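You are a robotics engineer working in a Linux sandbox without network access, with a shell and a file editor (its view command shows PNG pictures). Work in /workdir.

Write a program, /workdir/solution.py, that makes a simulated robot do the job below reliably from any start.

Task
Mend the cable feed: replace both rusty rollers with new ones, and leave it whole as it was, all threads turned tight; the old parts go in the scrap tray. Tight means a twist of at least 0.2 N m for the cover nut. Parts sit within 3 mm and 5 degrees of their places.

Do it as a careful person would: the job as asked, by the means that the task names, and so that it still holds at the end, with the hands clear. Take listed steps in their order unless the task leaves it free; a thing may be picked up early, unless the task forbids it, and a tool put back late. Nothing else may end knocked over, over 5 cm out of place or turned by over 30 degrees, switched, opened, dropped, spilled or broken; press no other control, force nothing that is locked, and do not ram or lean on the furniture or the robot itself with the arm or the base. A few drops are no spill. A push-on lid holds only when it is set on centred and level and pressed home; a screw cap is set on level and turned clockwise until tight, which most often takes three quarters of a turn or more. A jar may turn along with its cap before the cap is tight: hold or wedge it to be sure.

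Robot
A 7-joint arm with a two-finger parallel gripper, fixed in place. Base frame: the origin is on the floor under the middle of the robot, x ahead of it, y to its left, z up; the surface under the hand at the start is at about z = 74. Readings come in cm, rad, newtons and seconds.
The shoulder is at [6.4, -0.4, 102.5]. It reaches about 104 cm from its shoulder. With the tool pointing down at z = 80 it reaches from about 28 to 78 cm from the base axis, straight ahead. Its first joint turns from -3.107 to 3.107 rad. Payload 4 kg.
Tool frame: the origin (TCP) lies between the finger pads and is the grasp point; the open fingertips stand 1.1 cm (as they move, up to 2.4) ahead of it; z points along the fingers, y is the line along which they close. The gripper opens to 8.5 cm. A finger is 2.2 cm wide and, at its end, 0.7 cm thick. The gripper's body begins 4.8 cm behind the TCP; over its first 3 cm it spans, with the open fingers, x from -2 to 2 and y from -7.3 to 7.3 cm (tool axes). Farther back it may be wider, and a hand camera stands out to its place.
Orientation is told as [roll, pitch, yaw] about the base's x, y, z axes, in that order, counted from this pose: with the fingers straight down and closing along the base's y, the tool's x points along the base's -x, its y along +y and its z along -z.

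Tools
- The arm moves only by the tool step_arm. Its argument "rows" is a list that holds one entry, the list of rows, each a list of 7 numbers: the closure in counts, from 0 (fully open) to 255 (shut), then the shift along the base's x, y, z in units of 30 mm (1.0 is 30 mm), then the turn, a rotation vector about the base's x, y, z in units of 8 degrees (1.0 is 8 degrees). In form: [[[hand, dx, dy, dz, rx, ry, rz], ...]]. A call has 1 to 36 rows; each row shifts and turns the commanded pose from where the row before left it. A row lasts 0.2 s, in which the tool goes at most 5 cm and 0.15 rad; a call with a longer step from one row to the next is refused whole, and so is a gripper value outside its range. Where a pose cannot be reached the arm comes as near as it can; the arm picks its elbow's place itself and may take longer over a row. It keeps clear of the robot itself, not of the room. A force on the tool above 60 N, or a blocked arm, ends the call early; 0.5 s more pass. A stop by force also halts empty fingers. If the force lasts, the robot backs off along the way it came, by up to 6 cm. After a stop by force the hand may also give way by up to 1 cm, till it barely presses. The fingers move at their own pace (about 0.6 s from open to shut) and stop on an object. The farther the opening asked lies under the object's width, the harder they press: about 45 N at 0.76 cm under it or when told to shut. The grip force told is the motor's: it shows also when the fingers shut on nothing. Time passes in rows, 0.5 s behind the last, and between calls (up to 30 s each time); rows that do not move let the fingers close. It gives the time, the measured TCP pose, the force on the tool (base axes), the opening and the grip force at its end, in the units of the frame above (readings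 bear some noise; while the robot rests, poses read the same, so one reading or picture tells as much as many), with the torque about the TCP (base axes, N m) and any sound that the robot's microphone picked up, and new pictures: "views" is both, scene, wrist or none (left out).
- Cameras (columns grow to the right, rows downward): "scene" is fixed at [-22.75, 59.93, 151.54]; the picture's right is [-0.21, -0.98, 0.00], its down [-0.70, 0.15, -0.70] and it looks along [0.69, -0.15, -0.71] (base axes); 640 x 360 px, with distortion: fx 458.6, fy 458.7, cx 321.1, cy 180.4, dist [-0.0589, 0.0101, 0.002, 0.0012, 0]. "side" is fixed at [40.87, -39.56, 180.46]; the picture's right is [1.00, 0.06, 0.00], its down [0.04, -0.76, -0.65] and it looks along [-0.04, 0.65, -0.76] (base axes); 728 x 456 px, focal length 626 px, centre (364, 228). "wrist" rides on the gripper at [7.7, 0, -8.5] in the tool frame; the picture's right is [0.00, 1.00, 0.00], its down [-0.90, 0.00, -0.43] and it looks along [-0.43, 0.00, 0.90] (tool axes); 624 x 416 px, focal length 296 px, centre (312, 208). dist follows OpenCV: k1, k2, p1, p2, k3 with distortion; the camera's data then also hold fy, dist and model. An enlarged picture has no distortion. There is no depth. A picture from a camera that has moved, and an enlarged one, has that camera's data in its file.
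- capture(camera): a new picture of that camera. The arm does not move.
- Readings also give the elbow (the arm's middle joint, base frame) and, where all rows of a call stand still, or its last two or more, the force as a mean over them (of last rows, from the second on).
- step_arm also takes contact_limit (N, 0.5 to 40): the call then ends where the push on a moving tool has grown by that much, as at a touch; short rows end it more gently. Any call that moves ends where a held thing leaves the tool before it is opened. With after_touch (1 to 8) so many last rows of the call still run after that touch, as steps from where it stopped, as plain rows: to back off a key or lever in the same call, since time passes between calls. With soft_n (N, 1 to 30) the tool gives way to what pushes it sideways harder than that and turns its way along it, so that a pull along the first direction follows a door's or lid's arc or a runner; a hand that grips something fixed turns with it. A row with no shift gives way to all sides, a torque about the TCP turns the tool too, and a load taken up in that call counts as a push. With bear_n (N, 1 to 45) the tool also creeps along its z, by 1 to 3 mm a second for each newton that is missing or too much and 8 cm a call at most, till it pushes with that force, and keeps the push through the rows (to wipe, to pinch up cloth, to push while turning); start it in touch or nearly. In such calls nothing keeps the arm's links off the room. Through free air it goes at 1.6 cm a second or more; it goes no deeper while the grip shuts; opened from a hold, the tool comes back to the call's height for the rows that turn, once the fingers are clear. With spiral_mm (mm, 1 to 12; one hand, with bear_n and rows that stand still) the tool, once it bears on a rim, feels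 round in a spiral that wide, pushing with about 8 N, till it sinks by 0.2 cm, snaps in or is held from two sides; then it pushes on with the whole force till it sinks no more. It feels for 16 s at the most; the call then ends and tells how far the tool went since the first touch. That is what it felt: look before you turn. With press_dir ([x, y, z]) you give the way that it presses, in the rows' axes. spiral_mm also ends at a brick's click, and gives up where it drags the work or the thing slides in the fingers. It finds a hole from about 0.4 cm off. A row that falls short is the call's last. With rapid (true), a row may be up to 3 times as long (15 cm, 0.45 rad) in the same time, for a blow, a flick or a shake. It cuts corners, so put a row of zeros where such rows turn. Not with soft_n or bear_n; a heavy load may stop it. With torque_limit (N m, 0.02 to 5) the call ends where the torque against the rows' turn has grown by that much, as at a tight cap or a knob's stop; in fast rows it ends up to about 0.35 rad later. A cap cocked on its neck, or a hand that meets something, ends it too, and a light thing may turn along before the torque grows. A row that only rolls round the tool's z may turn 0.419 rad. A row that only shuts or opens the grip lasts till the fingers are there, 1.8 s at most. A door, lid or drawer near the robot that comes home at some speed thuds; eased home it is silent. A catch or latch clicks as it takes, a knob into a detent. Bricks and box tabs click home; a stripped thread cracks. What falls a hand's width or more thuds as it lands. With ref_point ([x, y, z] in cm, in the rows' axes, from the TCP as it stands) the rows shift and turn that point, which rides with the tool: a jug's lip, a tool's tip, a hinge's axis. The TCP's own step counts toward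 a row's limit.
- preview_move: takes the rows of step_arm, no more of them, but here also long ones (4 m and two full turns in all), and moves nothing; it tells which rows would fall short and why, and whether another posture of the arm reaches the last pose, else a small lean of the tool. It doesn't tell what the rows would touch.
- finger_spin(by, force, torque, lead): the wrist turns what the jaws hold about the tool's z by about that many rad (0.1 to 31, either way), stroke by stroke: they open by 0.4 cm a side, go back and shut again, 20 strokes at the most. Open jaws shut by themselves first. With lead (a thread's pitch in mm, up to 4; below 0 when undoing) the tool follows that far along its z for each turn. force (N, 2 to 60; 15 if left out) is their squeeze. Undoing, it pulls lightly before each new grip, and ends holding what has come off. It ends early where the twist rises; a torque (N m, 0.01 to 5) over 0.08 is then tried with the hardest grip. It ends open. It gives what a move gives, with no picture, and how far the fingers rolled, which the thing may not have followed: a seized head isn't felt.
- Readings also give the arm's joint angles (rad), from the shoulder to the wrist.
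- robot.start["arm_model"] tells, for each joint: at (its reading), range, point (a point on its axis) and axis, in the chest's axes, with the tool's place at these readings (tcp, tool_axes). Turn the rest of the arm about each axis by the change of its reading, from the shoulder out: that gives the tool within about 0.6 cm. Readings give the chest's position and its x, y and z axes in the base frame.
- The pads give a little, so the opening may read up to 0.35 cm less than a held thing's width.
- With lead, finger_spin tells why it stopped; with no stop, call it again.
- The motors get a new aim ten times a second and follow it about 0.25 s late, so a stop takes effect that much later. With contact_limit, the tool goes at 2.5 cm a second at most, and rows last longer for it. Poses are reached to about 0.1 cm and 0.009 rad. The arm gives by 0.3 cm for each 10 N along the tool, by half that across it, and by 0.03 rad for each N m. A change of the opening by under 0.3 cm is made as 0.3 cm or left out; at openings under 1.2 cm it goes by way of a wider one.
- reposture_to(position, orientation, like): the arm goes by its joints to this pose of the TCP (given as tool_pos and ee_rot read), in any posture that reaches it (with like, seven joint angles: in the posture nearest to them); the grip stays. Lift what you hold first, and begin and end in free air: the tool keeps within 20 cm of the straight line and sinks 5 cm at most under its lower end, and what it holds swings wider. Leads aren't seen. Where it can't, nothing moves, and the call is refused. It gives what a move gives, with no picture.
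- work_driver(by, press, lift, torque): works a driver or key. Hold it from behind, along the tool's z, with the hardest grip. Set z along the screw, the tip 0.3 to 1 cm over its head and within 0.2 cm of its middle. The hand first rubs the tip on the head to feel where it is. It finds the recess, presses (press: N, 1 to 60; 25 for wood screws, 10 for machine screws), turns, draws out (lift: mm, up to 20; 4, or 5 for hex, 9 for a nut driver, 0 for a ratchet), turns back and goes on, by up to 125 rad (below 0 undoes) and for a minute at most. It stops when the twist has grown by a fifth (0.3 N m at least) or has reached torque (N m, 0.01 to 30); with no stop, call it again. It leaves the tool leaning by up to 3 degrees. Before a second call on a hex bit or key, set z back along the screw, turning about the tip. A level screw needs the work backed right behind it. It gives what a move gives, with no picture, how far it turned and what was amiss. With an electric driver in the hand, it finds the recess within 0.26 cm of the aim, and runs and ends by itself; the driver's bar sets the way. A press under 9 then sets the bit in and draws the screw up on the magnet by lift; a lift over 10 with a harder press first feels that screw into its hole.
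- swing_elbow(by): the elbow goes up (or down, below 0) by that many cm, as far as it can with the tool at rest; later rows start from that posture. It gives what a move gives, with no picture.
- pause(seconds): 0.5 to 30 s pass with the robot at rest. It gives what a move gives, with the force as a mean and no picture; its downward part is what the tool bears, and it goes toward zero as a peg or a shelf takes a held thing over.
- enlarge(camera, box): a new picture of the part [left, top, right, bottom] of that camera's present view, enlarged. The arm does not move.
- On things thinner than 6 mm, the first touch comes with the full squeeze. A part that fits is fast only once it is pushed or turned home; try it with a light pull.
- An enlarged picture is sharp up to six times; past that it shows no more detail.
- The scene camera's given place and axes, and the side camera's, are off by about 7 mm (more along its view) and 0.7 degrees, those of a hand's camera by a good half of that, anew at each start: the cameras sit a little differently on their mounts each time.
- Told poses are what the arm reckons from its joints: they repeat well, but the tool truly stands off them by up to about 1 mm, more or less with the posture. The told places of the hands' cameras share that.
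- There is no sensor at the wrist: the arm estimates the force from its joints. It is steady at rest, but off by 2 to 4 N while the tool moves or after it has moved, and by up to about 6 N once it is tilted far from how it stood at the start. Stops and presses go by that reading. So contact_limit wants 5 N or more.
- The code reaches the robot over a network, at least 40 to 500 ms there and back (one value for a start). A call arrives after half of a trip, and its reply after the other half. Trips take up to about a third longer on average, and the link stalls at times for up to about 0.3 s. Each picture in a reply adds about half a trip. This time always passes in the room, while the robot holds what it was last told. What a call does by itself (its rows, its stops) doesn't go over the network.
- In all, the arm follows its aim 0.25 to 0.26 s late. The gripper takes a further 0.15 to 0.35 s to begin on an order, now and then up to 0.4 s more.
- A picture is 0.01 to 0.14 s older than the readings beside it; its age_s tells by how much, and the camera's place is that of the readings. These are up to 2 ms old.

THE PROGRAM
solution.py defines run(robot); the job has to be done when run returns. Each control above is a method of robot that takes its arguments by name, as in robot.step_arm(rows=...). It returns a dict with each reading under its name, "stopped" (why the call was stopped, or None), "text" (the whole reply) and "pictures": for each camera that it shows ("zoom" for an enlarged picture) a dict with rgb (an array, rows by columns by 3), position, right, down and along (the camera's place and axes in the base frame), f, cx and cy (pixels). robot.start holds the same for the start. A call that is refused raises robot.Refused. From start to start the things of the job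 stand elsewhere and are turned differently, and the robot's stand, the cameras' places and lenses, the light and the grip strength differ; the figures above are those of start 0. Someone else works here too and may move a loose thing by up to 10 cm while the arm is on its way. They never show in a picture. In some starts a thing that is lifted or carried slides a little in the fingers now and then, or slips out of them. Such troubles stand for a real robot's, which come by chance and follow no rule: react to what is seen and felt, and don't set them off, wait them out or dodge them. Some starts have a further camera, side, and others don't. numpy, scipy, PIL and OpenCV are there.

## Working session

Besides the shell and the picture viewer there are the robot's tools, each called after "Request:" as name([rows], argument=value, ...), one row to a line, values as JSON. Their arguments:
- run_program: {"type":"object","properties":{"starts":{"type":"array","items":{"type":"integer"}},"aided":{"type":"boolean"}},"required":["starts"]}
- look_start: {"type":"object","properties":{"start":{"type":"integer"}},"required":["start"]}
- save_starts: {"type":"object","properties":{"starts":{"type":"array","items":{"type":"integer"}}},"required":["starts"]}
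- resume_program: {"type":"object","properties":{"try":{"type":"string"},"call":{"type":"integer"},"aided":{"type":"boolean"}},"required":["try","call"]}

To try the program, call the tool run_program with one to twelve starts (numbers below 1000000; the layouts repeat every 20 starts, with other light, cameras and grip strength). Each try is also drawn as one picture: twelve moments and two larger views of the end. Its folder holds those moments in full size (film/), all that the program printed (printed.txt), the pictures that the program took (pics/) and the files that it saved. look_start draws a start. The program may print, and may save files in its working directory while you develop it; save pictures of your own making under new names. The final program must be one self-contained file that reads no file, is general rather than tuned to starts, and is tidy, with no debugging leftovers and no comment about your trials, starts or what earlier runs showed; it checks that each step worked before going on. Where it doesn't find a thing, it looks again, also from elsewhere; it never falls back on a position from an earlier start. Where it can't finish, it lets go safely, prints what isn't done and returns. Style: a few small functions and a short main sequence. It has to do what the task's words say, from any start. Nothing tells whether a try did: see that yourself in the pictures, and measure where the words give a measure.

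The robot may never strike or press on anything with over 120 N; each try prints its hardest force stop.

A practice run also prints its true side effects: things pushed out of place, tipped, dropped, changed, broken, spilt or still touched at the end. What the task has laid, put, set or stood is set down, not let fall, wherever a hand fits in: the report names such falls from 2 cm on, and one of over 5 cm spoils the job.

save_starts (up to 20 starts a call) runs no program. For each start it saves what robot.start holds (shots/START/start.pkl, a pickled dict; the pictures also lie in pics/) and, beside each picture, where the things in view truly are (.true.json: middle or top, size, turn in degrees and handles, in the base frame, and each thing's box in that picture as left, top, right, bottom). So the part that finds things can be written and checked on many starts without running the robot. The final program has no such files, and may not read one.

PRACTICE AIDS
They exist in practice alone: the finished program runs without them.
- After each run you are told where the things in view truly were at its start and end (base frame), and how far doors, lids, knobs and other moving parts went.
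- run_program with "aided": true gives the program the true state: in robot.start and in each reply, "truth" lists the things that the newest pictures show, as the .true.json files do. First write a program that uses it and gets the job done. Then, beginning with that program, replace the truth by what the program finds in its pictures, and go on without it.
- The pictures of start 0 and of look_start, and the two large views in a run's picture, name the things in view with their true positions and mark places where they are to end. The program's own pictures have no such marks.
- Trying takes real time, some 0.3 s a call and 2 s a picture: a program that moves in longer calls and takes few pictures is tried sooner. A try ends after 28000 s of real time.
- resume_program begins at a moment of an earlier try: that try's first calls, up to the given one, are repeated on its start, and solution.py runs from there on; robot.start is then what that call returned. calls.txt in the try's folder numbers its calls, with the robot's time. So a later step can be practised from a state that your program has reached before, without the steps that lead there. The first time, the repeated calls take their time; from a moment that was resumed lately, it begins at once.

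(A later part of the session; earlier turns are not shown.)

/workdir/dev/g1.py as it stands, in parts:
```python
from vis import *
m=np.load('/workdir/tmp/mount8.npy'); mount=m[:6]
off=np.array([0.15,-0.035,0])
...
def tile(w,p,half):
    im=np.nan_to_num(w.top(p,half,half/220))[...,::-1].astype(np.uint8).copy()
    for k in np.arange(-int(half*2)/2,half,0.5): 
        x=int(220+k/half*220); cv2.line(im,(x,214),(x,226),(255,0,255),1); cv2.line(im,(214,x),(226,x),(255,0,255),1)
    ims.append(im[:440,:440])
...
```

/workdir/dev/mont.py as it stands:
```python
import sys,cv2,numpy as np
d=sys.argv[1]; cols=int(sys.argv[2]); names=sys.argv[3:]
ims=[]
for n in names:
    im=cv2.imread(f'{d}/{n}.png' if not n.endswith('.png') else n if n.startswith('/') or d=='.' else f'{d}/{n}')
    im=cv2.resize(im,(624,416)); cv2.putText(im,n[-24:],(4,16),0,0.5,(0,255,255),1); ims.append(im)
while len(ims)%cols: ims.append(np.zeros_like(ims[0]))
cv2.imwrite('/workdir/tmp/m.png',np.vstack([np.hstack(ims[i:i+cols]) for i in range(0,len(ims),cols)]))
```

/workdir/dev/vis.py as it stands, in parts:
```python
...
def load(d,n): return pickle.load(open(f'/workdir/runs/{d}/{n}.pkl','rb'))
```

View /workdir/tmp/m1.png

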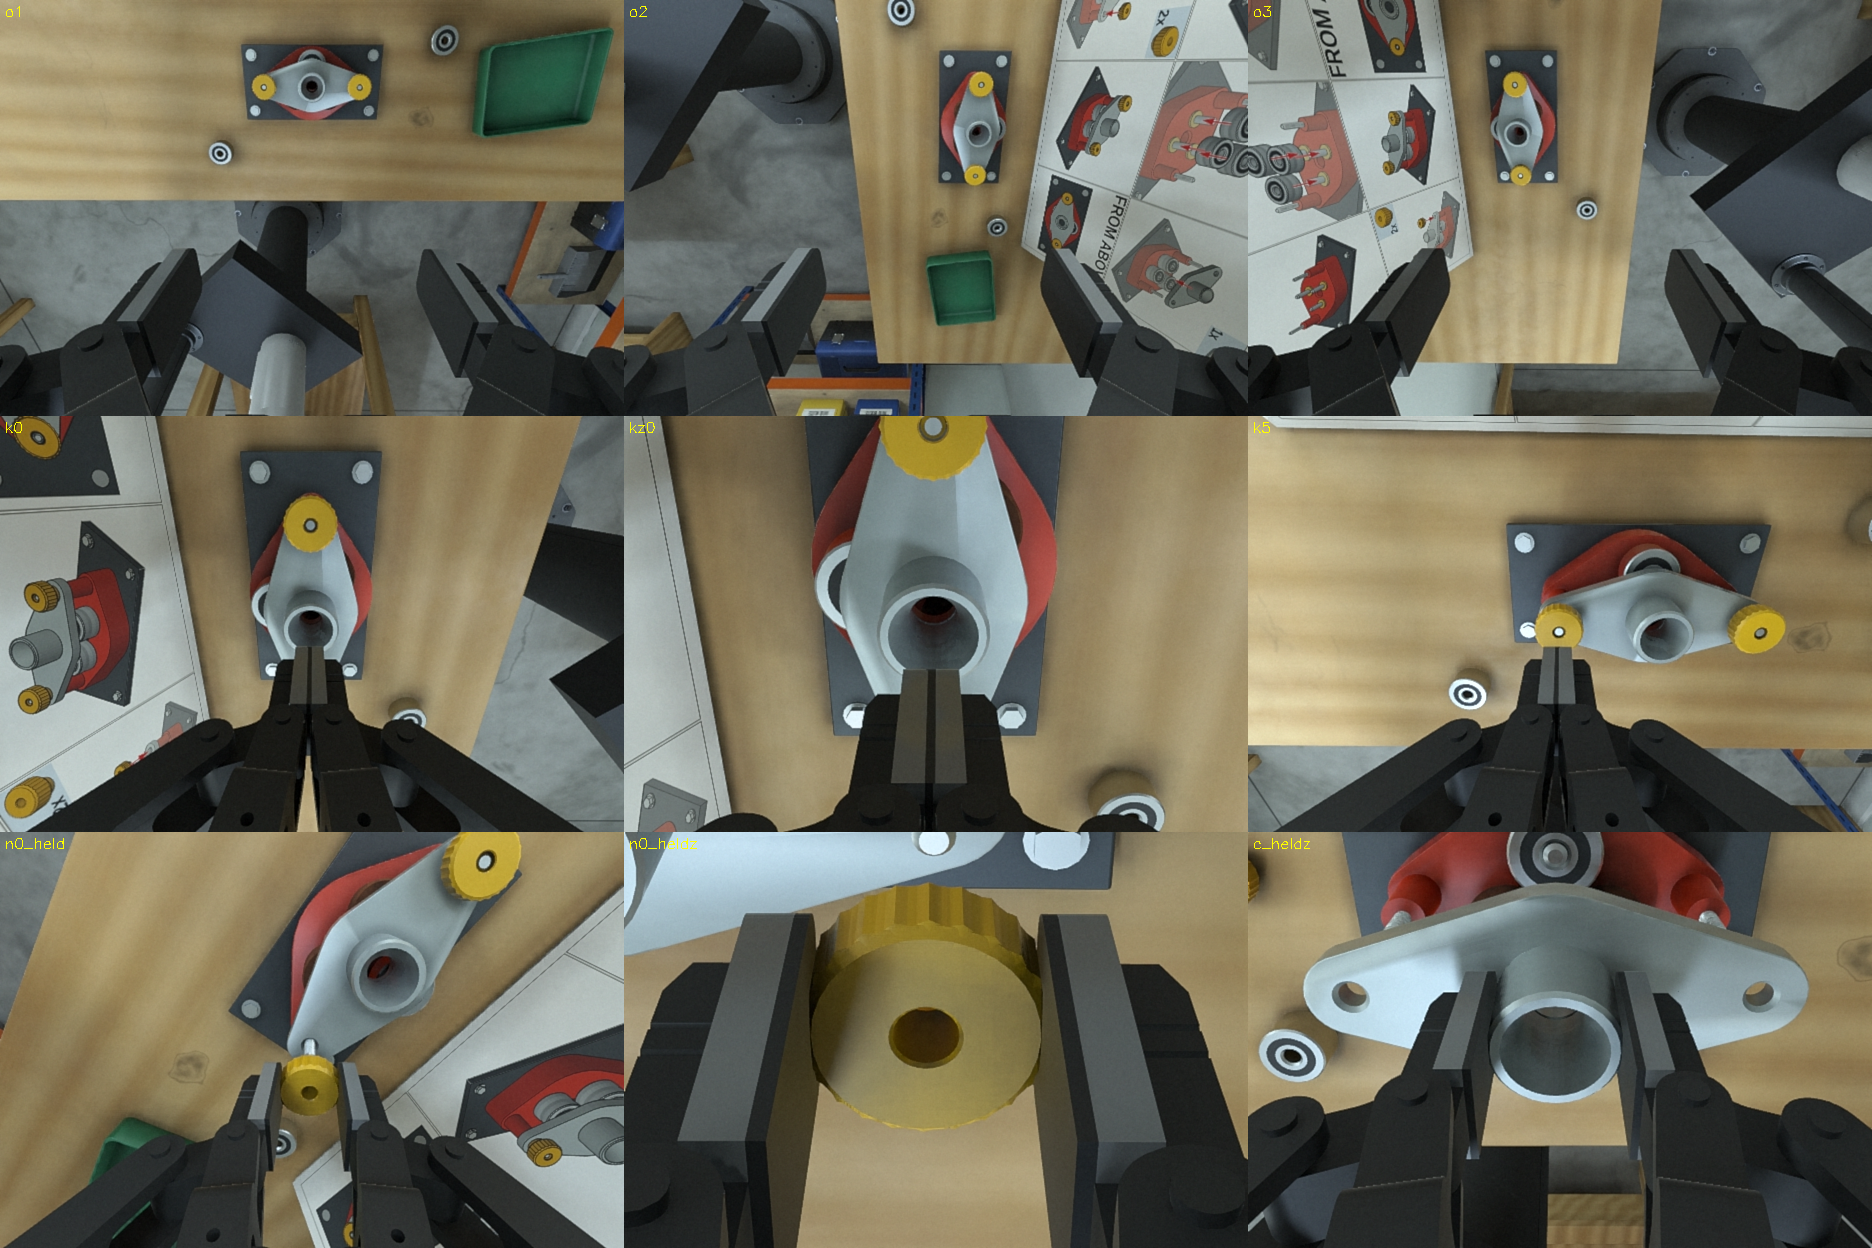

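View /workdir/tmp/m2.png

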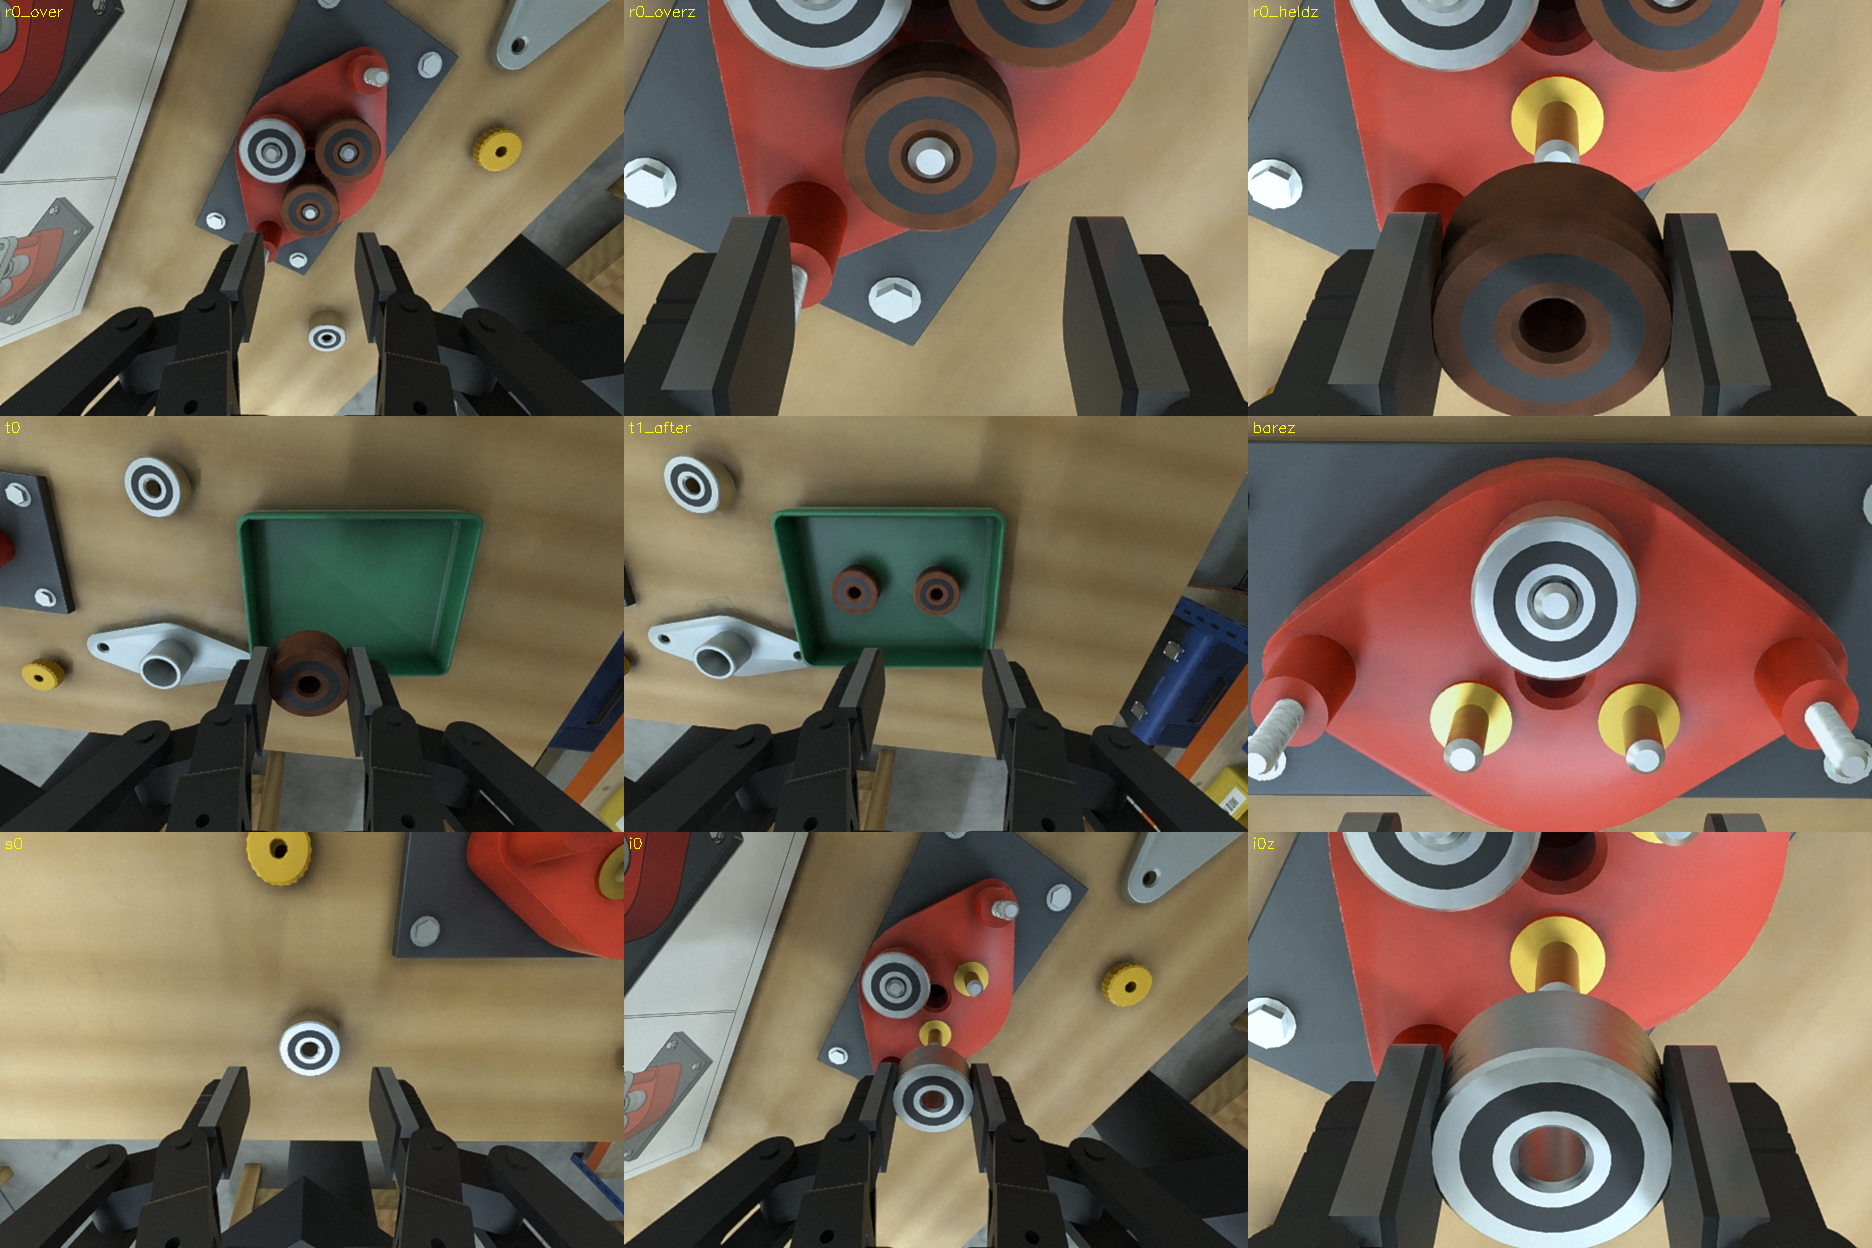

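```bash
cd /workdir && df -h . | tail -1 && python3 - <<'E'
import json,glob,pickle,numpy as np
for k in range(20):
    T={}
    for f in glob.glob(f'shots/{k}/pics/*.true.json'):
        d=json.load(open(f)); d=d if isinstance(d,list) else d.get('things',d)
        for t in d: T[(t['name'],tuple(t['centre']))]=t
    s=pickle.load(open(f'shots/{k}/start.pkl','rb'))
    c=[np.array(t['centre']) for t in T.values() if t['name']=='feed cover'][0]
    uv=lambda p:tuple(float(x) for x in np.round([((p[0]-c[0])-(p[1]-c[1]))/2**.5,((p[0]-c[0])+(p[1]-c[1]))/2**.5],1))
    out=[f"{k} c={c[:2]} tcp={np.round(s['tool_pos']).astype(int)} uv{uv(s['tool_pos'])} yaw={np.degrees(s['ee_rot'][2]):.0f}"]
    for t in T.values():
        if t['name']=='feed roller' and t['centre'][2]<76: out.append(f"R{uv(t['centre'])}d{np.hypot(t['centre'][0]-6,t['centre'][1]):.0f}")
        if t['name']=='leaflet': out.append(f"L{uv(t['centre'])}y{t['yaw']}")
        if t['name']=='scrap tray': out.append(f"T{uv(t['centre'])}")
    print(*out)
print([t for t in T.values() if t['name']=='leaflet'])
print(s.keys(), s['pictures']['wrist'].keys(), s['pictures']['scene'].keys())
E
sed -n 1,6p runs/009_start8/calls.txt | cut -c1-300; ls runs/009_start8/pics | head -5
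```

```text
/dev/vda        252G  1.7G   80G   3% /
1 7.8 s reposture_to
2 7.9 s capture
3 11.2 s step_arm
4 11.3 s capture
5 16.9 s step_arm
6 17.0 s capture
278_wrist.json
278_wrist.png
283_wrist.json
283_wrist.png
288_wrist.jsonTraceback (most recent call last):
  File "<stdin>", line 6, in <module>
KeyError: 'centre'
```

```bash
cd /workdir && python3 dev/mont.py runs/009_start8 3 c0 c1z c2 n0_0 n0_1z n0_2 n0_3 n0_4 n1_3 && cat dev/e6.py | head -70
```

```text
def run(robot):
    a=Arm(robot,grip=138,yaw=-75)
    c=np.array([45.58,31.49]); u=np.array([1,-1])/2**.5; v=np.array([1,1])/2**.5
    P=lambda x,y,z: np.array([*(c+x*u+y*v),z])
    Z=[208,160,416,299]
    a.hand(counts(4.6)); a.move([52,15.25,87],-135); a.move([52,15.25,82]); a.shot('c0'); a.move([52,15.25,77.45],step=1); a.hand(255)
    a.move([52,15.25,88],step=2); a.move(P(0,0,88)); a.shot('c1'); a.shot('c1z',[130,100,494,342])
    a.move(P(0.25,0.1,85.5),step=1)
    a.rel([0,0,-3],n=15,contact_limit=6)
    a.hand(255,n=3,bear_n=8,spiral_mm=4)
    a.hand(counts(4.0)); a.rel([0,0,5],n=5); show(a.shot('c2'),'feed cover')
    for k,(x,q) in enumerate([(5.2,(42.75,20.2)),(-5.2,(35.65,41.33))]):
        b=np.degrees(np.arctan2(P(x,0,0)[1],P(x,0,0)[0]-6))
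        a.hand(counts(4)); a.move([*q,87],-135); a.move([*q,81]); a.shot('n%d_0'%k); a.move([*q,76.65],step=1); a.hand(255)
        a.move([*q,87],step=2); a.move(P(x,0,87),b-180+140); a.shot('n%d_1'%k); a.shot('n%d_1z'%k,Z)
        a.move(P(x+0.2*k,0,84.7),step=1)
        a.rel([0,0,-2],n=10,contact_limit=6)
        if k: a.hand(255,n=3,bear_n=6,spiral_mm=4)
        show(a.shot('n%d_2'%k),'cover nut')
        for i in range(7):
            a.hand(255); a.roll(-280,-0.08,torque_limit=0.4)
            a.hand(counts(3.3)); a.roll(280)
            if i in (0,6): show(a.shot('n%d_3'%k),'cover nut')
        if k==0:
            a.hand(255)
            for i in range(28):
                r=a.roll(-10,rate=5,rest=2)
                if abs(r['moment'][2])>0.6: break
            a.hand(counts(3.3))
        else:
            a.upd(robot.finger_spin(by=12,force=30,lead=1.0,torque=0.35),'spin')
        show(a.shot('n%d_4'%k),'cover nut')
        a.rel([0,0,5],n=5)
    print('.'*1500)
```

View /workdir/tmp/m.png

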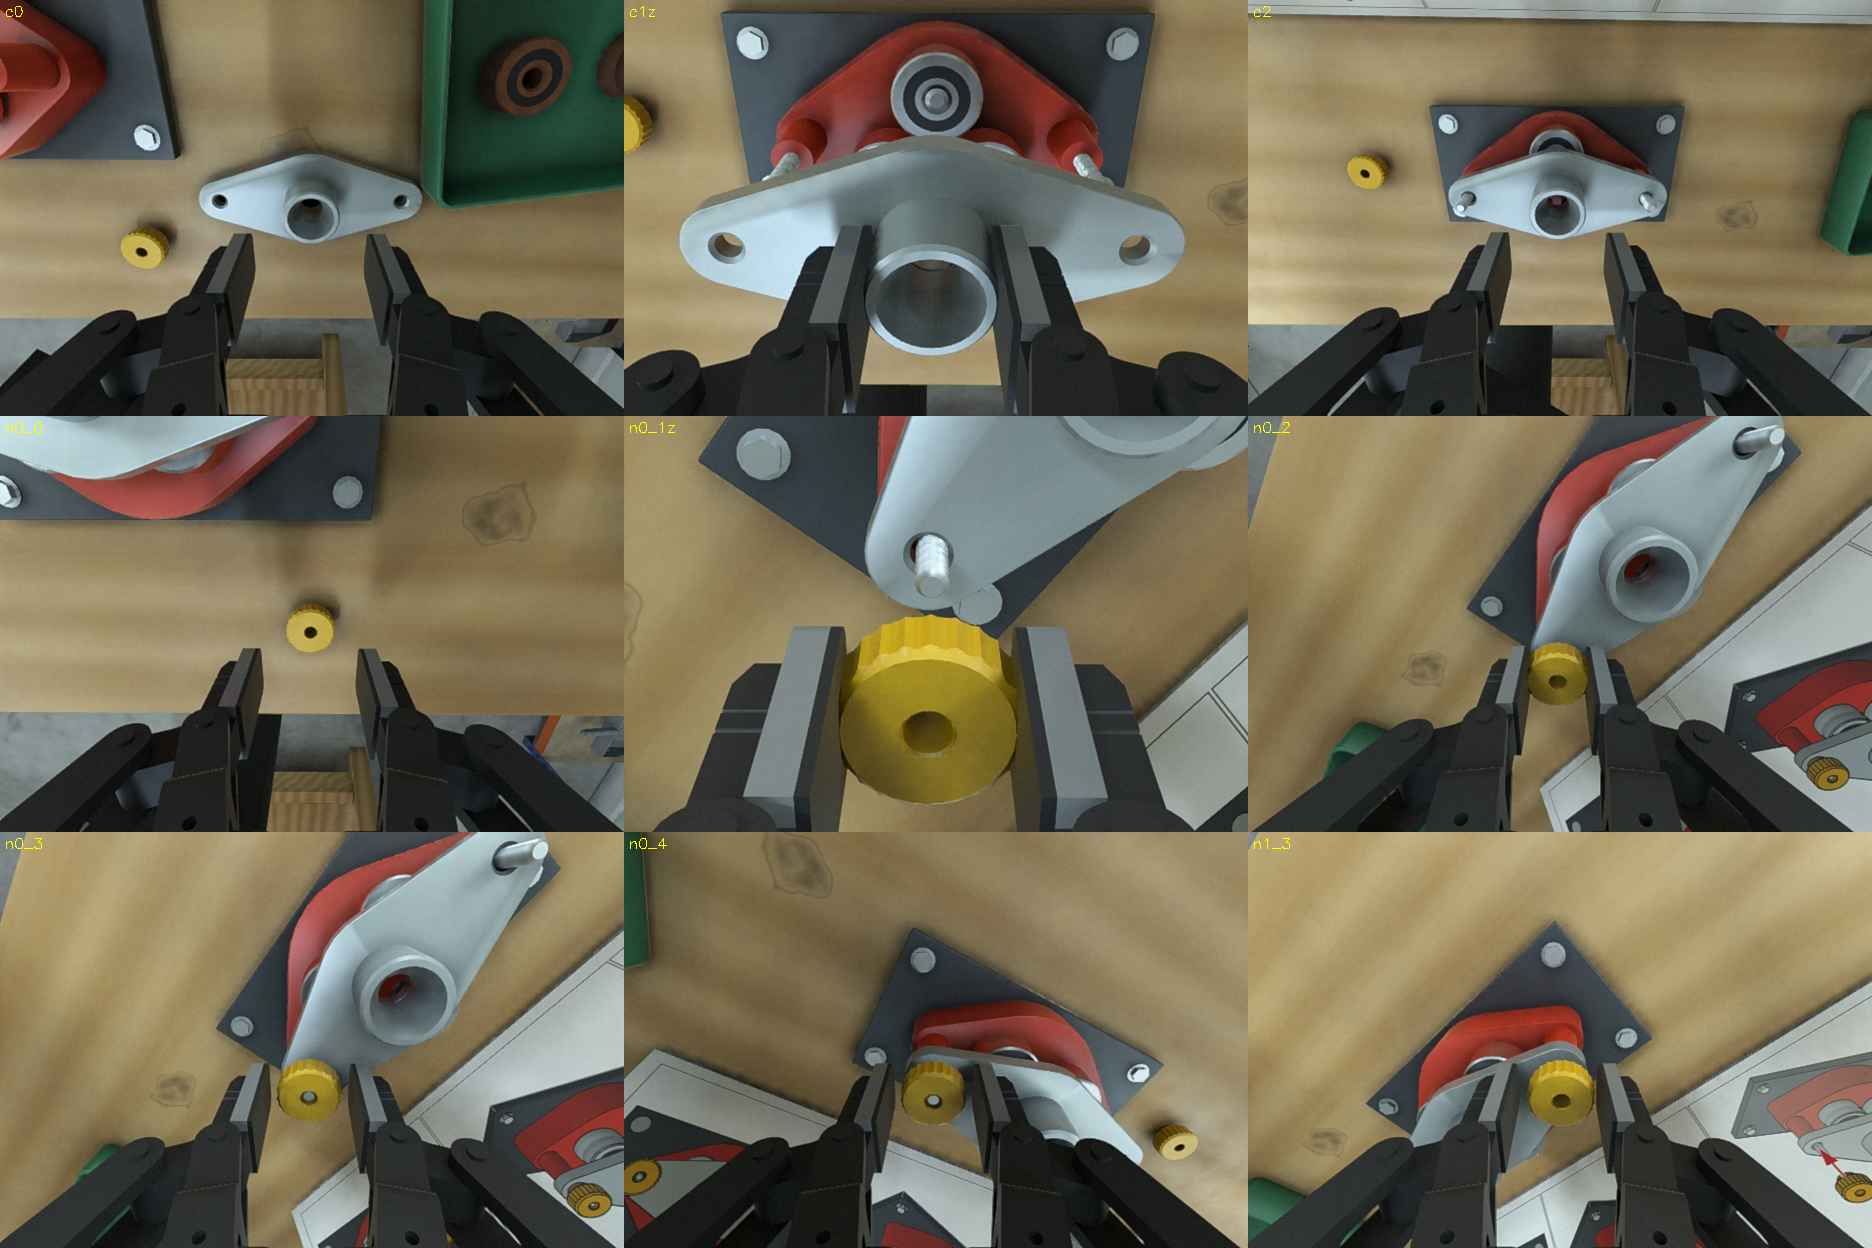

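```bash
cd /workdir && head -c 700 shots/0/pics/*scene.true.json; echo; python3 - <<'E'
import json,glob,pickle,numpy as np
for k in range(20):
    T={}
    for f in glob.glob(f'shots/{k}/pics/*.true.json'):
        d=json.load(open(f)); d=d if isinstance(d,list) else d.get('things',d)
        for t in d:
            t['centre']=t.get('centre',t.get('middle',t.get('top')))
            if t['centre'] is not None: T[(t['name'],tuple(t['centre']))]=t
    s=pickle.load(open(f'shots/{k}/start.pkl','rb'))
    c=[np.array(t['centre']) for t in T.values() if t['name']=='feed cover'][0]
    uv=lambda p:tuple(float(x) for x in np.round([((p[0]-c[0])-(p[1]-c[1]))/2**.5,((p[0]-c[0])+(p[1]-c[1]))/2**.5],1))
    out=[f"{k} c={c[:2]} tcp={np.round(s['tool_pos']).astype(int)} yaw={np.degrees(s['ee_rot'][2]):.0f}"]
    for t in T.values():
        if t['name']=='feed roller' and t['centre'][2]<76: out.append(f"R{uv(t['centre'])}d{np.hypot(t['centre'][0]-6,t['centre'][1]):.0f}")
        if t['name']=='leaflet': out.append(f"L{uv(t['centre'])}y{t.get('yaw')}")
        if t['name']=='scrap tray': out.append(f"T{uv(t['centre'])}")
    print(*out)
print([t for t in T.values() if t['name']=='leaflet'])
print(s.keys(), s['pictures']['wrist'].keys(), s['pictures']['scene'].keys())
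E
```

```text
{"time_s": 0.0, "things": [{"name": "feed roller", "centre": [39.5, 30.9, 74.8], "size": [3.2, 3.2, 1.7], "yaw": 49.0, "tilt": 0, "foot_top_z": [74.0, 75.7], "box": [383, 191, 398, 207]}, {"name": "feed roller", "centre": [28.5, 73.2, 74.8], "size": [3.2, 3.2, 1.7], "yaw": -127.0, "tilt": 0, "foot_top_z": [74.0, 75.7], "box": [187, 263, 206, 282]}, {"name": "feed cover", "centre": [38.5, 45.6, 80.9], "size": [12.8, 5.6, 3.0], "yaw": -45.0, "tilt": 0, "foot_top_z": [79.4, 82.4], "box": [307, 179, 346, 218]}, {"name": "cover nut", "centre": [34.9, 49.3, 80.9], "size": [2.5, 2.5, 1.5], "yaw": -45.0, "tilt": 0, "foot_top_z": [80.2, 81.7], "box": [306, 202, 319, 214]}, {"name": "cover nut", "cent
0 c=[38.5 45.6] tcp=[ 34  31 104] yaw=0 R(11.1, -9.7)d46 R(-26.6, 12.4)d77 T(22.1, 0.7) L(5.1, 19.4)y-45.0
1 c=[45.6 38.5] tcp=[ 46   4 112] yaw=0 R(12.1, 4.6)d61 R(-21.7, -7.7)d52 T(24.9, -4.4)
2 c=[49.1 27.9] tcp=[ 15  44 102] yaw=0 R(-17.6, -7.7)d43 R(-12.7, -0.1)d50
3 c=[38.5 31.5] tcp=[ 46  -5 107] yaw=0 R(-26.3, 8.3)d59 R(-5.8, -11.0)d35 T(23.4, -7.7)
4 c=[45.6 52.7] tcp=[  0  43 106] yaw=0 R(-13.8, 2.8)d72 R(-17.3, -8.2)d63
5 c=[56.2 42.1] tcp=[ 35  30 107] yaw=0 R(-11.0, 3.7)d69 R(-23.4, -3.0)d65
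6 c=[52.7 31.5] tcp=[ 47  27 104] yaw=0 R(-20.4, -4.0)d52 R(-22.5, -10.2)d47 L(-0.8, 19.9)y-44.0 T(22.9, -7.4)
7 c=[42.1 35. ] tcp=[ 12  36 108] yaw=-0 R(10.1, -5.4)d46 R(-0.0, -10.3)d40
8 c=[45.6 31.5] tcp=[ 48  -7 102] yaw=0 R(-12.8, -9.0)d42 R(16.0, 4.8)d59 T(28.5, -0.2)
9 c=[42.1 35. ] tcp=[ 38  29 101] yaw=0 R(-5.8, -6.9)d44 R(-18.2, 3.1)d56 L(9.0, 19.7)y-46.0 T(21.8, -0.6)
10 c=[52.7 38.5] tcp=[ 43  16 112] yaw=0 R(-8.1, 7.2)d67 R(4.9, 6.4)d67 T(23.5, -4.5)
11 c=[38.5 38.5] tcp=[ 44  13 104] yaw=0 R(5.0, -11.8)d38 R(-18.3, 1.3)d56 T(29.1, 1.0)
12 c=[49.1 42.1] tcp=[ 11  36 111] yaw=0 R(-11.0, -5.4)d56 R(-19.4, 0.3)d63
13 c=[56.2 35. ] tcp=[ 41  11 107] yaw=0 R(-20.4, -7.7)d53 R(-12.4, 4.2)d65 T(20.4, -3.4)
14 c=[52.7 45.6] tcp=[ 35  29 106] yaw=0 R(-14.8, 4.0)d71 R(-5.3, -11.8)d54 T(21.1, -4.0)
15 c=[38.5 31.5] tcp=[ 33  32 103] yaw=0 R(-12.8, -9.0)d38 R(-27.9, -3.0)d50 L(-1.1, 19.9)y-44.0 T(19.0, -3.0)
16 c=[52.7 38.5] tcp=[ 33  33 105] yaw=-0 R(7.6, -10.0)d52 R(-11.2, -11.5)d49 L(-2.3, 19.7)y-47.0
17 c=[49.1 27.9] tcp=[ 45  10 105] yaw=0 R(-26.7, 17.7)d70 R(-26.6, 3.5)d56 T(27.0, -2.4) L(4.5, 19.1)y-45.0
18 c=[45.6 38.5] tcp=[ 46   4 111] yaw=0 R(-19.7, 0.9)d59 R(-31.3, 1.3)d64 T(16.8, -5.8)
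19 c=[56.2 35. ] tcp=[ 51   0 105] yaw=0 R(4.9, -9.3)d53 R(-7.0, -9.4)d51 T(27.9, -1.1)
[]
dict_keys(['stopped', 'text', 'time', 'tool_pos', 'ee_rot', 'force', 'moment', 'width', 'finger_force', 'joint angles', 'elbow', 'chest position', 'chest axes', 'pictures', 'arm_model']) dict_keys(['position', 'right', 'down', 'along', 'f', 'cx', 'cy', 'age_s', 'rgb']) dict_keys(['position', 'right', 'down', 'along', 'f', 'cx', 'cy', 'fy', 'dist', 'model', 'age_s', 'rgb'])
```

```bash
mkdir -p /workdir/src && cd /workdir && cat > dev/v2.py <<'E'
import cv2, numpy as np, pickle
from scipy.ndimage import gaussian_filter1d
from scipy.optimize import least_squares
from scipy.spatial.transform import Rotation
UP=np.array([0,0,1.])
class View:
    def __init__(self, picture, position, axes):
        self.rgb = picture["rgb"].astype(np.float32)
        self.position, self.axes = position, axes
        self.focal, self.centre = picture["f"], np.array([picture["cx"], picture["cy"]]) - 0.5
    def pixels(self, points):
        local = (points - self.position) @ self.axes
        return local[..., :2] / np.maximum(local[..., 2:], 1e-3) * self.focal + self.centre
    def colours(self, points):
        pixels = self.pixels(points).astype(np.float32)
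        return cv2.remap(self.rgb, pixels, None, cv2.INTER_LINEAR, borderValue=(np.nan,) * 3)
def level_grid(centre, half, step):
    ticks = np.arange(-round(half / step), round(half / step) + 1) * step
    return centre + np.stack(np.meshgrid(ticks, ticks, [0.0]), axis=-1)[:, :, 0]
def ring_score(colours, radii, step):
    image = cv2.GaussianBlur(np.log(colours + 10), (0, 0), 0.8)
    slope = np.nan_to_num(cv2.Sobel(image, -1, 1, 0) + 1j * cv2.Sobel(image, -1, 0, 1)) / 8
    field = (slope ** 2).sum(2) / ((abs(slope) ** 2).sum(2) + 0.03 ** 2)
    offset = level_grid(0, max(radii) + 2 * step, step) @ [1, 1j, 0]
    weight = sum(np.exp(-((abs(offset) - r) / step) ** 2) for r in radii)
    kernel = np.exp(2j * np.angle(offset)) * weight / weight.sum()
    return sum(cv2.filter2D(np.float32(side(field)), -1, side(kernel), borderType=cv2.BORDER_CONSTANT) for side in (np.real, np.imag))
def fit_rings(view, rings, top, turn, slack, reaches=(0.2,0.12,0.08), dbg=False):
    angle = np.tile(np.linspace(0, 2 * np.pi, 60, endpoint=False), len(rings))
    outward = np.c_[np.cos(angle), np.sin(angle), 0 * angle]
    y, z, radius = np.repeat(rings, 60, axis=0).T
    middle = np.c_[0 * y, y, z]
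    def pose(change):
        change = change * slack
        return top + change[:3], turn * Rotation.from_rotvec(change[3:], degrees=True)
    def misfit(change):
        origin, axes = pose(change)
        eye, ray = axes.inv().apply(view.position - origin), axes.inv().apply(rays)
        hit = eye + ray * ((z - eye[2]) / ray[:, 2])[:, None]
        return np.r_[np.linalg.norm(hit - middle, axis=1) - radius, 0.01 * change]
    change = np.zeros(6)
    for reach in reaches:
        origin, axes = pose(change)
        ticks = np.linspace(-reach, reach, 41)
        spokes = middle[:, None] + outward[:, None] * (radius[:, None] + ticks)[..., None]
        spokes = origin + spokes @ axes.as_matrix().T
        slope = gaussian_filter1d(np.sqrt(view.colours(spokes)), 0.3 / reach, axis=1, order=1, mode="nearest")
        edge = np.nan_to_num(np.linalg.norm(slope, axis=2)).argmax(1)
        rays = spokes[np.arange(len(spokes)), edge] - view.position
        fit = least_squares(misfit, change, loss="cauchy", f_scale=0.02)
        change = fit.x
    if dbg: print('     ',[ (round(np.median(r),3),round(np.mean(abs(r)<0.025),2)) for r in fit.fun[:-6].reshape(-1,60)])
    return (*pose(change), np.mean(abs(fit.fun[:-6]) < 0.025))
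M8=np.load('/workdir/tmp/mount8.npy')
def V(d,n):
    p=pickle.load(open(f'/workdir/runs/{d}_start8/{n}.pkl','rb'))
    C=np.array([p['right'],p['down'],p['along']]).T
    v=View(p,p['position']+[0.15,-0.035,0]+C@M8[:3],C@Rotation.from_rotvec(M8[3:6]).as_matrix()); v.p=p
    v.tcp=p['tool_pos']; v.turn=Rotation.from_matrix(p['tool_R']@np.diag([-1.,1,-1])); return v
def scan(v,c,half,radii,step):
    g=level_grid(np.array(c,float),half,step); s=ring_score(v.colours(g),radii,step); i=np.unravel_index(s.argmax(),s.shape); return g[i],s[i],s,g
E
cat > dev/t2.py <<'E'
from v2 import *
np.set_printoptions(precision=3,suppress=True,legacy='1.25')
NUT=[(0,0,1.13),(0,0,.34)]; ROL=[(0,0,.755),(0,0,1.18)]; COV=[(0,0,1.18),(0,0,1.42),(5.2,-2.25,.46),(-5.2,-2.25,.46)]
print('held')
for d,n,rings,dz,radii in (('007','n0_heldz',NUT,-1.15,[.34,1.16]),('007','n1_heldz',NUT,-1.15,[.34,1.16]),('009','n0_1z',NUT,-1.15,[.34,1.16]),('009','n1_1z',NUT,-1.15,[.34,1.16]),('009','n0_1',NUT,-1.15,[.34,1.16]),('009','n0_2',NUT,-1.15,[.34,1.16]),
  ('008','r0_heldz',ROL,-.9,[.755,1.18]),('008','r1_heldz',ROL,-.9,[.755,1.18]),('008','i0z',ROL,-.95,[.755,1.18]),('008','i1z',ROL,-.95,[.755,1.18]),('008','i0',ROL,-.95,[.755,1.18]),('008','i1',ROL,-.95,[.755,1.18]),
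  ('007','c_heldz',COV,-.4,[1.18,1.45]),('009','c1z',COV,-.45,[1.18,1.45]),('009','c1',COV,-.45,[1.18,1.45])):
    v=V(d,n); c,s,_,_=scan(v,v.tcp+dz*UP,2.5,radii,0.05)
    t,r,q=fit_rings(v,rings,c,v.turn,np.array([.5,.5,.5,1,10,5 if rings is COV else 0]),dbg=True)
    print(n,dz,round(float(s),2),v.turn.inv().apply(c-v.tcp),v.turn.inv().apply(t-v.tcp),(v.turn.inv()*r).as_rotvec(degrees=True),round(q,2))
print('bench')
for d,n,rings,z,radii in (('009','n0_0',NUT,75.5,[.34,1.16]),('009','n1_0',NUT,75.5,[.34,1.16]),('008','s0',ROL,75.7,[.755,1.18]),('008','s1',ROL,75.7,[.755,1.18]),('009','c0',COV,77,[1.18,1.45]),('009','c2',COV,82.4,[1.18,1.45])):
    v=V(d,n); c,s,_,_=scan(v,[*v.tcp[:2],z],3,radii,0.06)
    t,r,q=fit_rings(v,rings,c,v.turn,np.array([.5,.5,0,0,0,5 if rings is COV else 0]),dbg=True)
    t2,r2,q2=fit_rings(v,rings,c,v.turn,np.array([.5,.5,.5,5,5,5 if rings is COV else 0]))
    print(n,round(float(s),2),c,t,round(q,2),'free',t2,(v.turn.inv()*r2).as_rotvec(degrees=True),round(q2,2))
print('studs',M8[6:].reshape(2,2)+[0.15,-0.035])
for i in range(7):
  for n in ('k%d'%i,'kz%d'%i):
    v=V('007',n); out=[]
    for j in range(2):
        N=np.r_[M8[6+2*j:8+2*j]+[0.15,-0.035],81.65]
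        c,s,_,_=scan(v,N,2,[.27,1.2],0.05)
        if s>0.2:
            t,r,q=fit_rings(v,[(0,0,.27)],c,v.turn,np.array([.5,.5,0,0,0,0]),reaches=(.15,.12))
            t2,r,q2=fit_rings(v,[(0,0,1.17)],c,v.turn,np.array([.5,.5,0,0,0,0]))
            out+=[round(float(s),2),(c-N)[:2],(t-N)[:2],round(q,2),(t2-N)[:2],'|']
    print(n,*out)
E
cd dev && python3 t2.py
```

```text
held
      [(-0.003, 0.9), (0.012, 0.9)]
n0_heldz -1.15 0.66 [-0.179 -0.032 -1.15 ] [-0.176 -0.004 -1.169] [-0.691 -0.176  0.   ] 0.9
      [(-0.003, 0.83), (0.009, 0.88)]
n1_heldz -1.15 0.71 [-0.104 -0.038 -1.15 ] [-0.116 -0.051 -1.156] [-0.521  0.181 -0.   ] 0.86
      [(0.003, 0.83), (-0.007, 0.65)]
n0_1z -1.15 0.7 [-0.09  -0.065 -1.15 ] [-0.207  0.003 -0.979] [-0.861  0.317 -0.   ] 0.74
      [(0.004, 0.83), (-0.012, 0.72)]
n1_1z -1.15 0.74 [ 0.044 -0.054 -1.15 ] [-0.121 -0.041 -0.915] [1.542 0.255 0.   ] 0.78
      [(0.001, 0.7), (-0.008, 0.62)]
n0_1 -1.15 0.72 [-0.047 -0.009 -1.15 ] [-0.205  0.01  -0.97 ] [-0.524  1.269 -0.   ] 0.66
      [(0.002, 0.75), (-0.01, 0.6)]
n0_2 -1.15 0.73 [-0.006 -0.002 -1.15 ] [-0.162 -0.018 -0.931] [-0.377  1.384  0.   ] 0.68
      [(-0.004, 1.0), (0.002, 1.0)]
r0_heldz -0.9 0.84 [-0.048 -0.015 -0.9  ] [ 0.     0.007 -0.935] [-0.434  0.026 -0.   ] 1.0
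      [(0.0, 1.0), (0.0, 1.0)]
r1_heldz -0.9 0.86 [ 0.055 -0.015 -0.9  ] [ 0.086 -0.028 -0.947] [ 0.174 -0.385 -0.   ] 1.0
      [(0.004, 1.0), (-0.003, 1.0)]
i0z -0.95 0.98 [-0.064  0.036 -0.95 ] [-0.056  0.039 -0.923] [ 0.037 -0.023 -0.   ] 1.0
      [(0.004, 1.0), (-0.004, 1.0)]
i1z -0.95 0.97 [ 0.002 -0.002 -0.95 ] [ 0.034  0.003 -0.94 ] [-0.242  0.106 -0.   ] 1.0
      [(0.02, 0.85), (-0.008, 0.98)]
i0 -0.95 0.98 [-0.016  0.048 -0.95 ] [-0.003  0.04  -0.991] [ 0.136 -0.508  0.   ] 0.92
      [(0.019, 0.82), (-0.009, 0.95)]
i1 -0.95 0.97 [ 0.002 -0.002 -0.95 ] [ 0.068  0.002 -0.997] [-0.317  0.004 -0.   ] 0.88
      [(0.001, 1.0), (-0.027, 0.42), (-0.012, 0.7), (0.009, 0.92)]
c_heldz -0.4 0.81 [-0.106  0.034 -0.4  ] [-0.031  0.009 -0.426] [-0.437 -0.816  0.054] 0.76
      [(0.007, 0.97), (-0.017, 0.75), (-0.037, 0.33), (0.009, 0.8)]
c1z -0.45 0.83 [-0.036 -0.034 -0.45 ] [ 0.013 -0.034 -0.449] [-0.569 -0.379 -0.583] 0.71
      [(-0.002, 0.93), (-0.016, 0.75), (-0.014, 0.53), (0.005, 0.87)]
c1 -0.45 0.83 [-0.036 -0.034 -0.45 ] [-0.005 -0.037 -0.424] [-0.287  0.053 -0.213] 0.77
bench
      [(0.025, 0.48), (-0.031, 0.33)]
n0_0 0.89 [42.73 20.18 75.5 ] [42.777 20.173 75.5  ] 0.41 free [43.062 20.524 76.385] [0.602 2.965 0.   ] 0.54
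      [(0.026, 0.43), (-0.035, 0.47)]
n1_0 0.86 [35.55 41.28 75.5 ] [35.551 41.272 75.5  ] 0.45 free [35.896 41.705 76.469] [ 5.222 -0.622  0.   ] 0.52
      [(0.024, 0.53), (-0.032, 0.42)]
s0 0.99 [30.17 34.22 75.7 ] [30.154 34.203 75.7  ] 0.48 free [30.082 34.132 75.483] [ 0.453  0.357 -0.   ] 0.52
      [(0.024, 0.52), (-0.027, 0.42)]
s1 0.99 [60.26 23.63 75.7 ] [60.264 23.632 75.7  ] 0.47 free [60.17  23.635 75.522] [ 0.348 -0.456 -0.   ] 0.61
      [(-0.006, 0.8), (-0.016, 0.45), (-0.003, 0.5), (-0.004, 0.38)]
c0 0.82 [51.97 15.32 77.  ] [51.999 15.229 77.   ] 0.53 free [51.963 15.181 76.871] [-1.199 -0.785 -0.611] 0.66
      [(-0.004, 0.85), (-0.008, 0.63), (-0.007, 0.38), (-0.006, 0.38)]
c2 0.85 [45.56 31.45 82.4 ] [45.607 31.398 82.4  ] 0.56 free [45.604 31.386 82.379] [-1.014 -0.723 -0.396] 0.69
studs [[41.876 35.146]
 [49.256 27.783]]
k0 0.22 [-0.25  1.85] [-0.294  1.898] 0.42 [-0.277  1.853] | 0.92 [0. 0.] [ 0.063 -0.023] 0.45 [0.001 0.038] |
kz0 0.21 [ 0.35 -0.15] [ 0.414 -0.09 ] 0.37 [ 0.347 -0.107] | 0.46 [-0.05  0.05] [-0.028  0.08 ] 0.62 [-0.11   0.126] |
k1 0.84 [-0.05  0.  ] [-0.017 -0.053] 0.53 [-0.053 -0.03 ] | 0.83 [ 0.  -0.1] [ 0.033 -0.069] 0.53 [-0.018 -0.076] |
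kz1 0.87 [-0.05  0.  ] [0.012 0.035] 0.47 [-0.051 -0.02 ] | 0.84 [ 0.  -0.1] [ 0.047 -0.072] 0.65 [-0.016 -0.08 ] |
k2 0.91 [0. 0.] [0.055 0.005] 0.65 [-0.014 -0.044] | 0.26 [-0.3  0.2] [-0.238  0.238] 0.37 [-0.288  0.181] |
kz2 0.47 [ 0.05 -0.05] [ 0.053 -0.029] 0.58 [ 0.076 -0.074] | 0.24 [-0.35  0.25] [-0.459  0.214] 0.37 [-0.33   0.225] |
k3 0.83 [-0.05 -0.05] [-0.046 -0.02 ] 0.42 [-0.102 -0.023] | 0.85 [-0.1  0. ] [ 0.025 -0.031] 0.38 [-0.05   0.091] |
kz3 0.81 [-0.05  0.  ] [ 0.074 -0.008] 0.58 [0.04  0.047] | 0.82 [-0.1  0. ] [ 0.025 -0.054] 0.55 [ 0.033 -0.037] |
k4 0.84 [0.   0.05] [-0.007 -0.013] 0.47 [-0.022  0.015] | 0.83 [0.   0.05] [-0.042  0.056] 0.52 [-0.019 -0.039] |
kz4 0.88 [0.   0.05] [0.009 0.054] 0.48 [-0.034  0.01 ] | 0.85 [0. 0.] [-0.005 -0.032] 0.48 [-0.014 -0.035] |
k5 0.55 [0.05 0.05] [-0.006  0.054] 0.47 [0.05  0.154] | 0.83 [0.  0.1] [0.047 0.008] 0.47 [-0.078  0.02 ] |
kz5 0.56 [-0.05 -0.05] [ 0.057 -0.03 ] 0.45 [-0.021 -0.022] |
k6 0.83 [-0.05  0.  ] [-0.003  0.026] 0.58 [-0.043  0.018] | 0.57 [-0.05  0.  ] [-0.024  0.018] 0.38 [0.066 0.161] |
kz6 0.59 [-0.05 -0.05] [ 0.039 -0.051] 0.45 [-0.03  -0.018] |
```

```bash
cd /workdir/dev && cat > t3.py <<'E'
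from v2 import *
np.set_printoptions(precision=3,suppress=True,legacy='1.25')
ims=[]
def tile(v,c,half,rs=()):
    im=np.nan_to_num(v.colours(level_grid(np.array(c),half,half/120)))[:240,:240,::-1].astype(np.uint8).copy()
    for r in rs:
        for a in np.arange(0,6.28,0.3): cv2.circle(im,(int(120+r/half*120*np.cos(a)),int(120+r/half*120*np.sin(a))),0,(255,0,255),1)
    ims.append(im)
for pre in ('k','kz'):
  for i,j in ((0,1),(1,0),(1,1),(2,0),(3,0),(3,1),(4,0),(4,1)):
    N=np.r_[M8[6+2*j:8+2*j]+[0.15,-0.035],81.65]; tile(V('007',pre+str(i)),N,0.7,(0.22,.34))
for d,n,o in (('007','n0_heldz',[-.17,0,-1.16]),('007','n1_heldz',[-.116,-.05,-1.156]),('009','n0_1z',[-.06,0,-1.15]),('009','n1_1z',[.08,-.04,-1.15])):
    v=V(d,n); tile(v,v.tcp+v.turn.apply(o),1.5,(.34,1.13,1.25))
tile(V('009','n0_0'),[42.75,20.18,75.5],1.5,(.34,1.13,1.25)); tile(V('009','n1_0'),[35.55,41.28,75.5],1.5,(.34,1.13,1.25))
N=np.r_[M8[6:8]+[0.15,-0.035],81.65]; tile(V('007','kz4'),N,1.5,(.34,1.13,1.25));tile(V('007','kz1'),N,1.5,(.34,1.13,1.25))
cv2.imwrite('../tmp/m.png',np.vstack([np.hstack(ims[i:i+8]) for i in range(0,len(ims),8)]))
E
python3 t3.py
```

```text
(no output)
```

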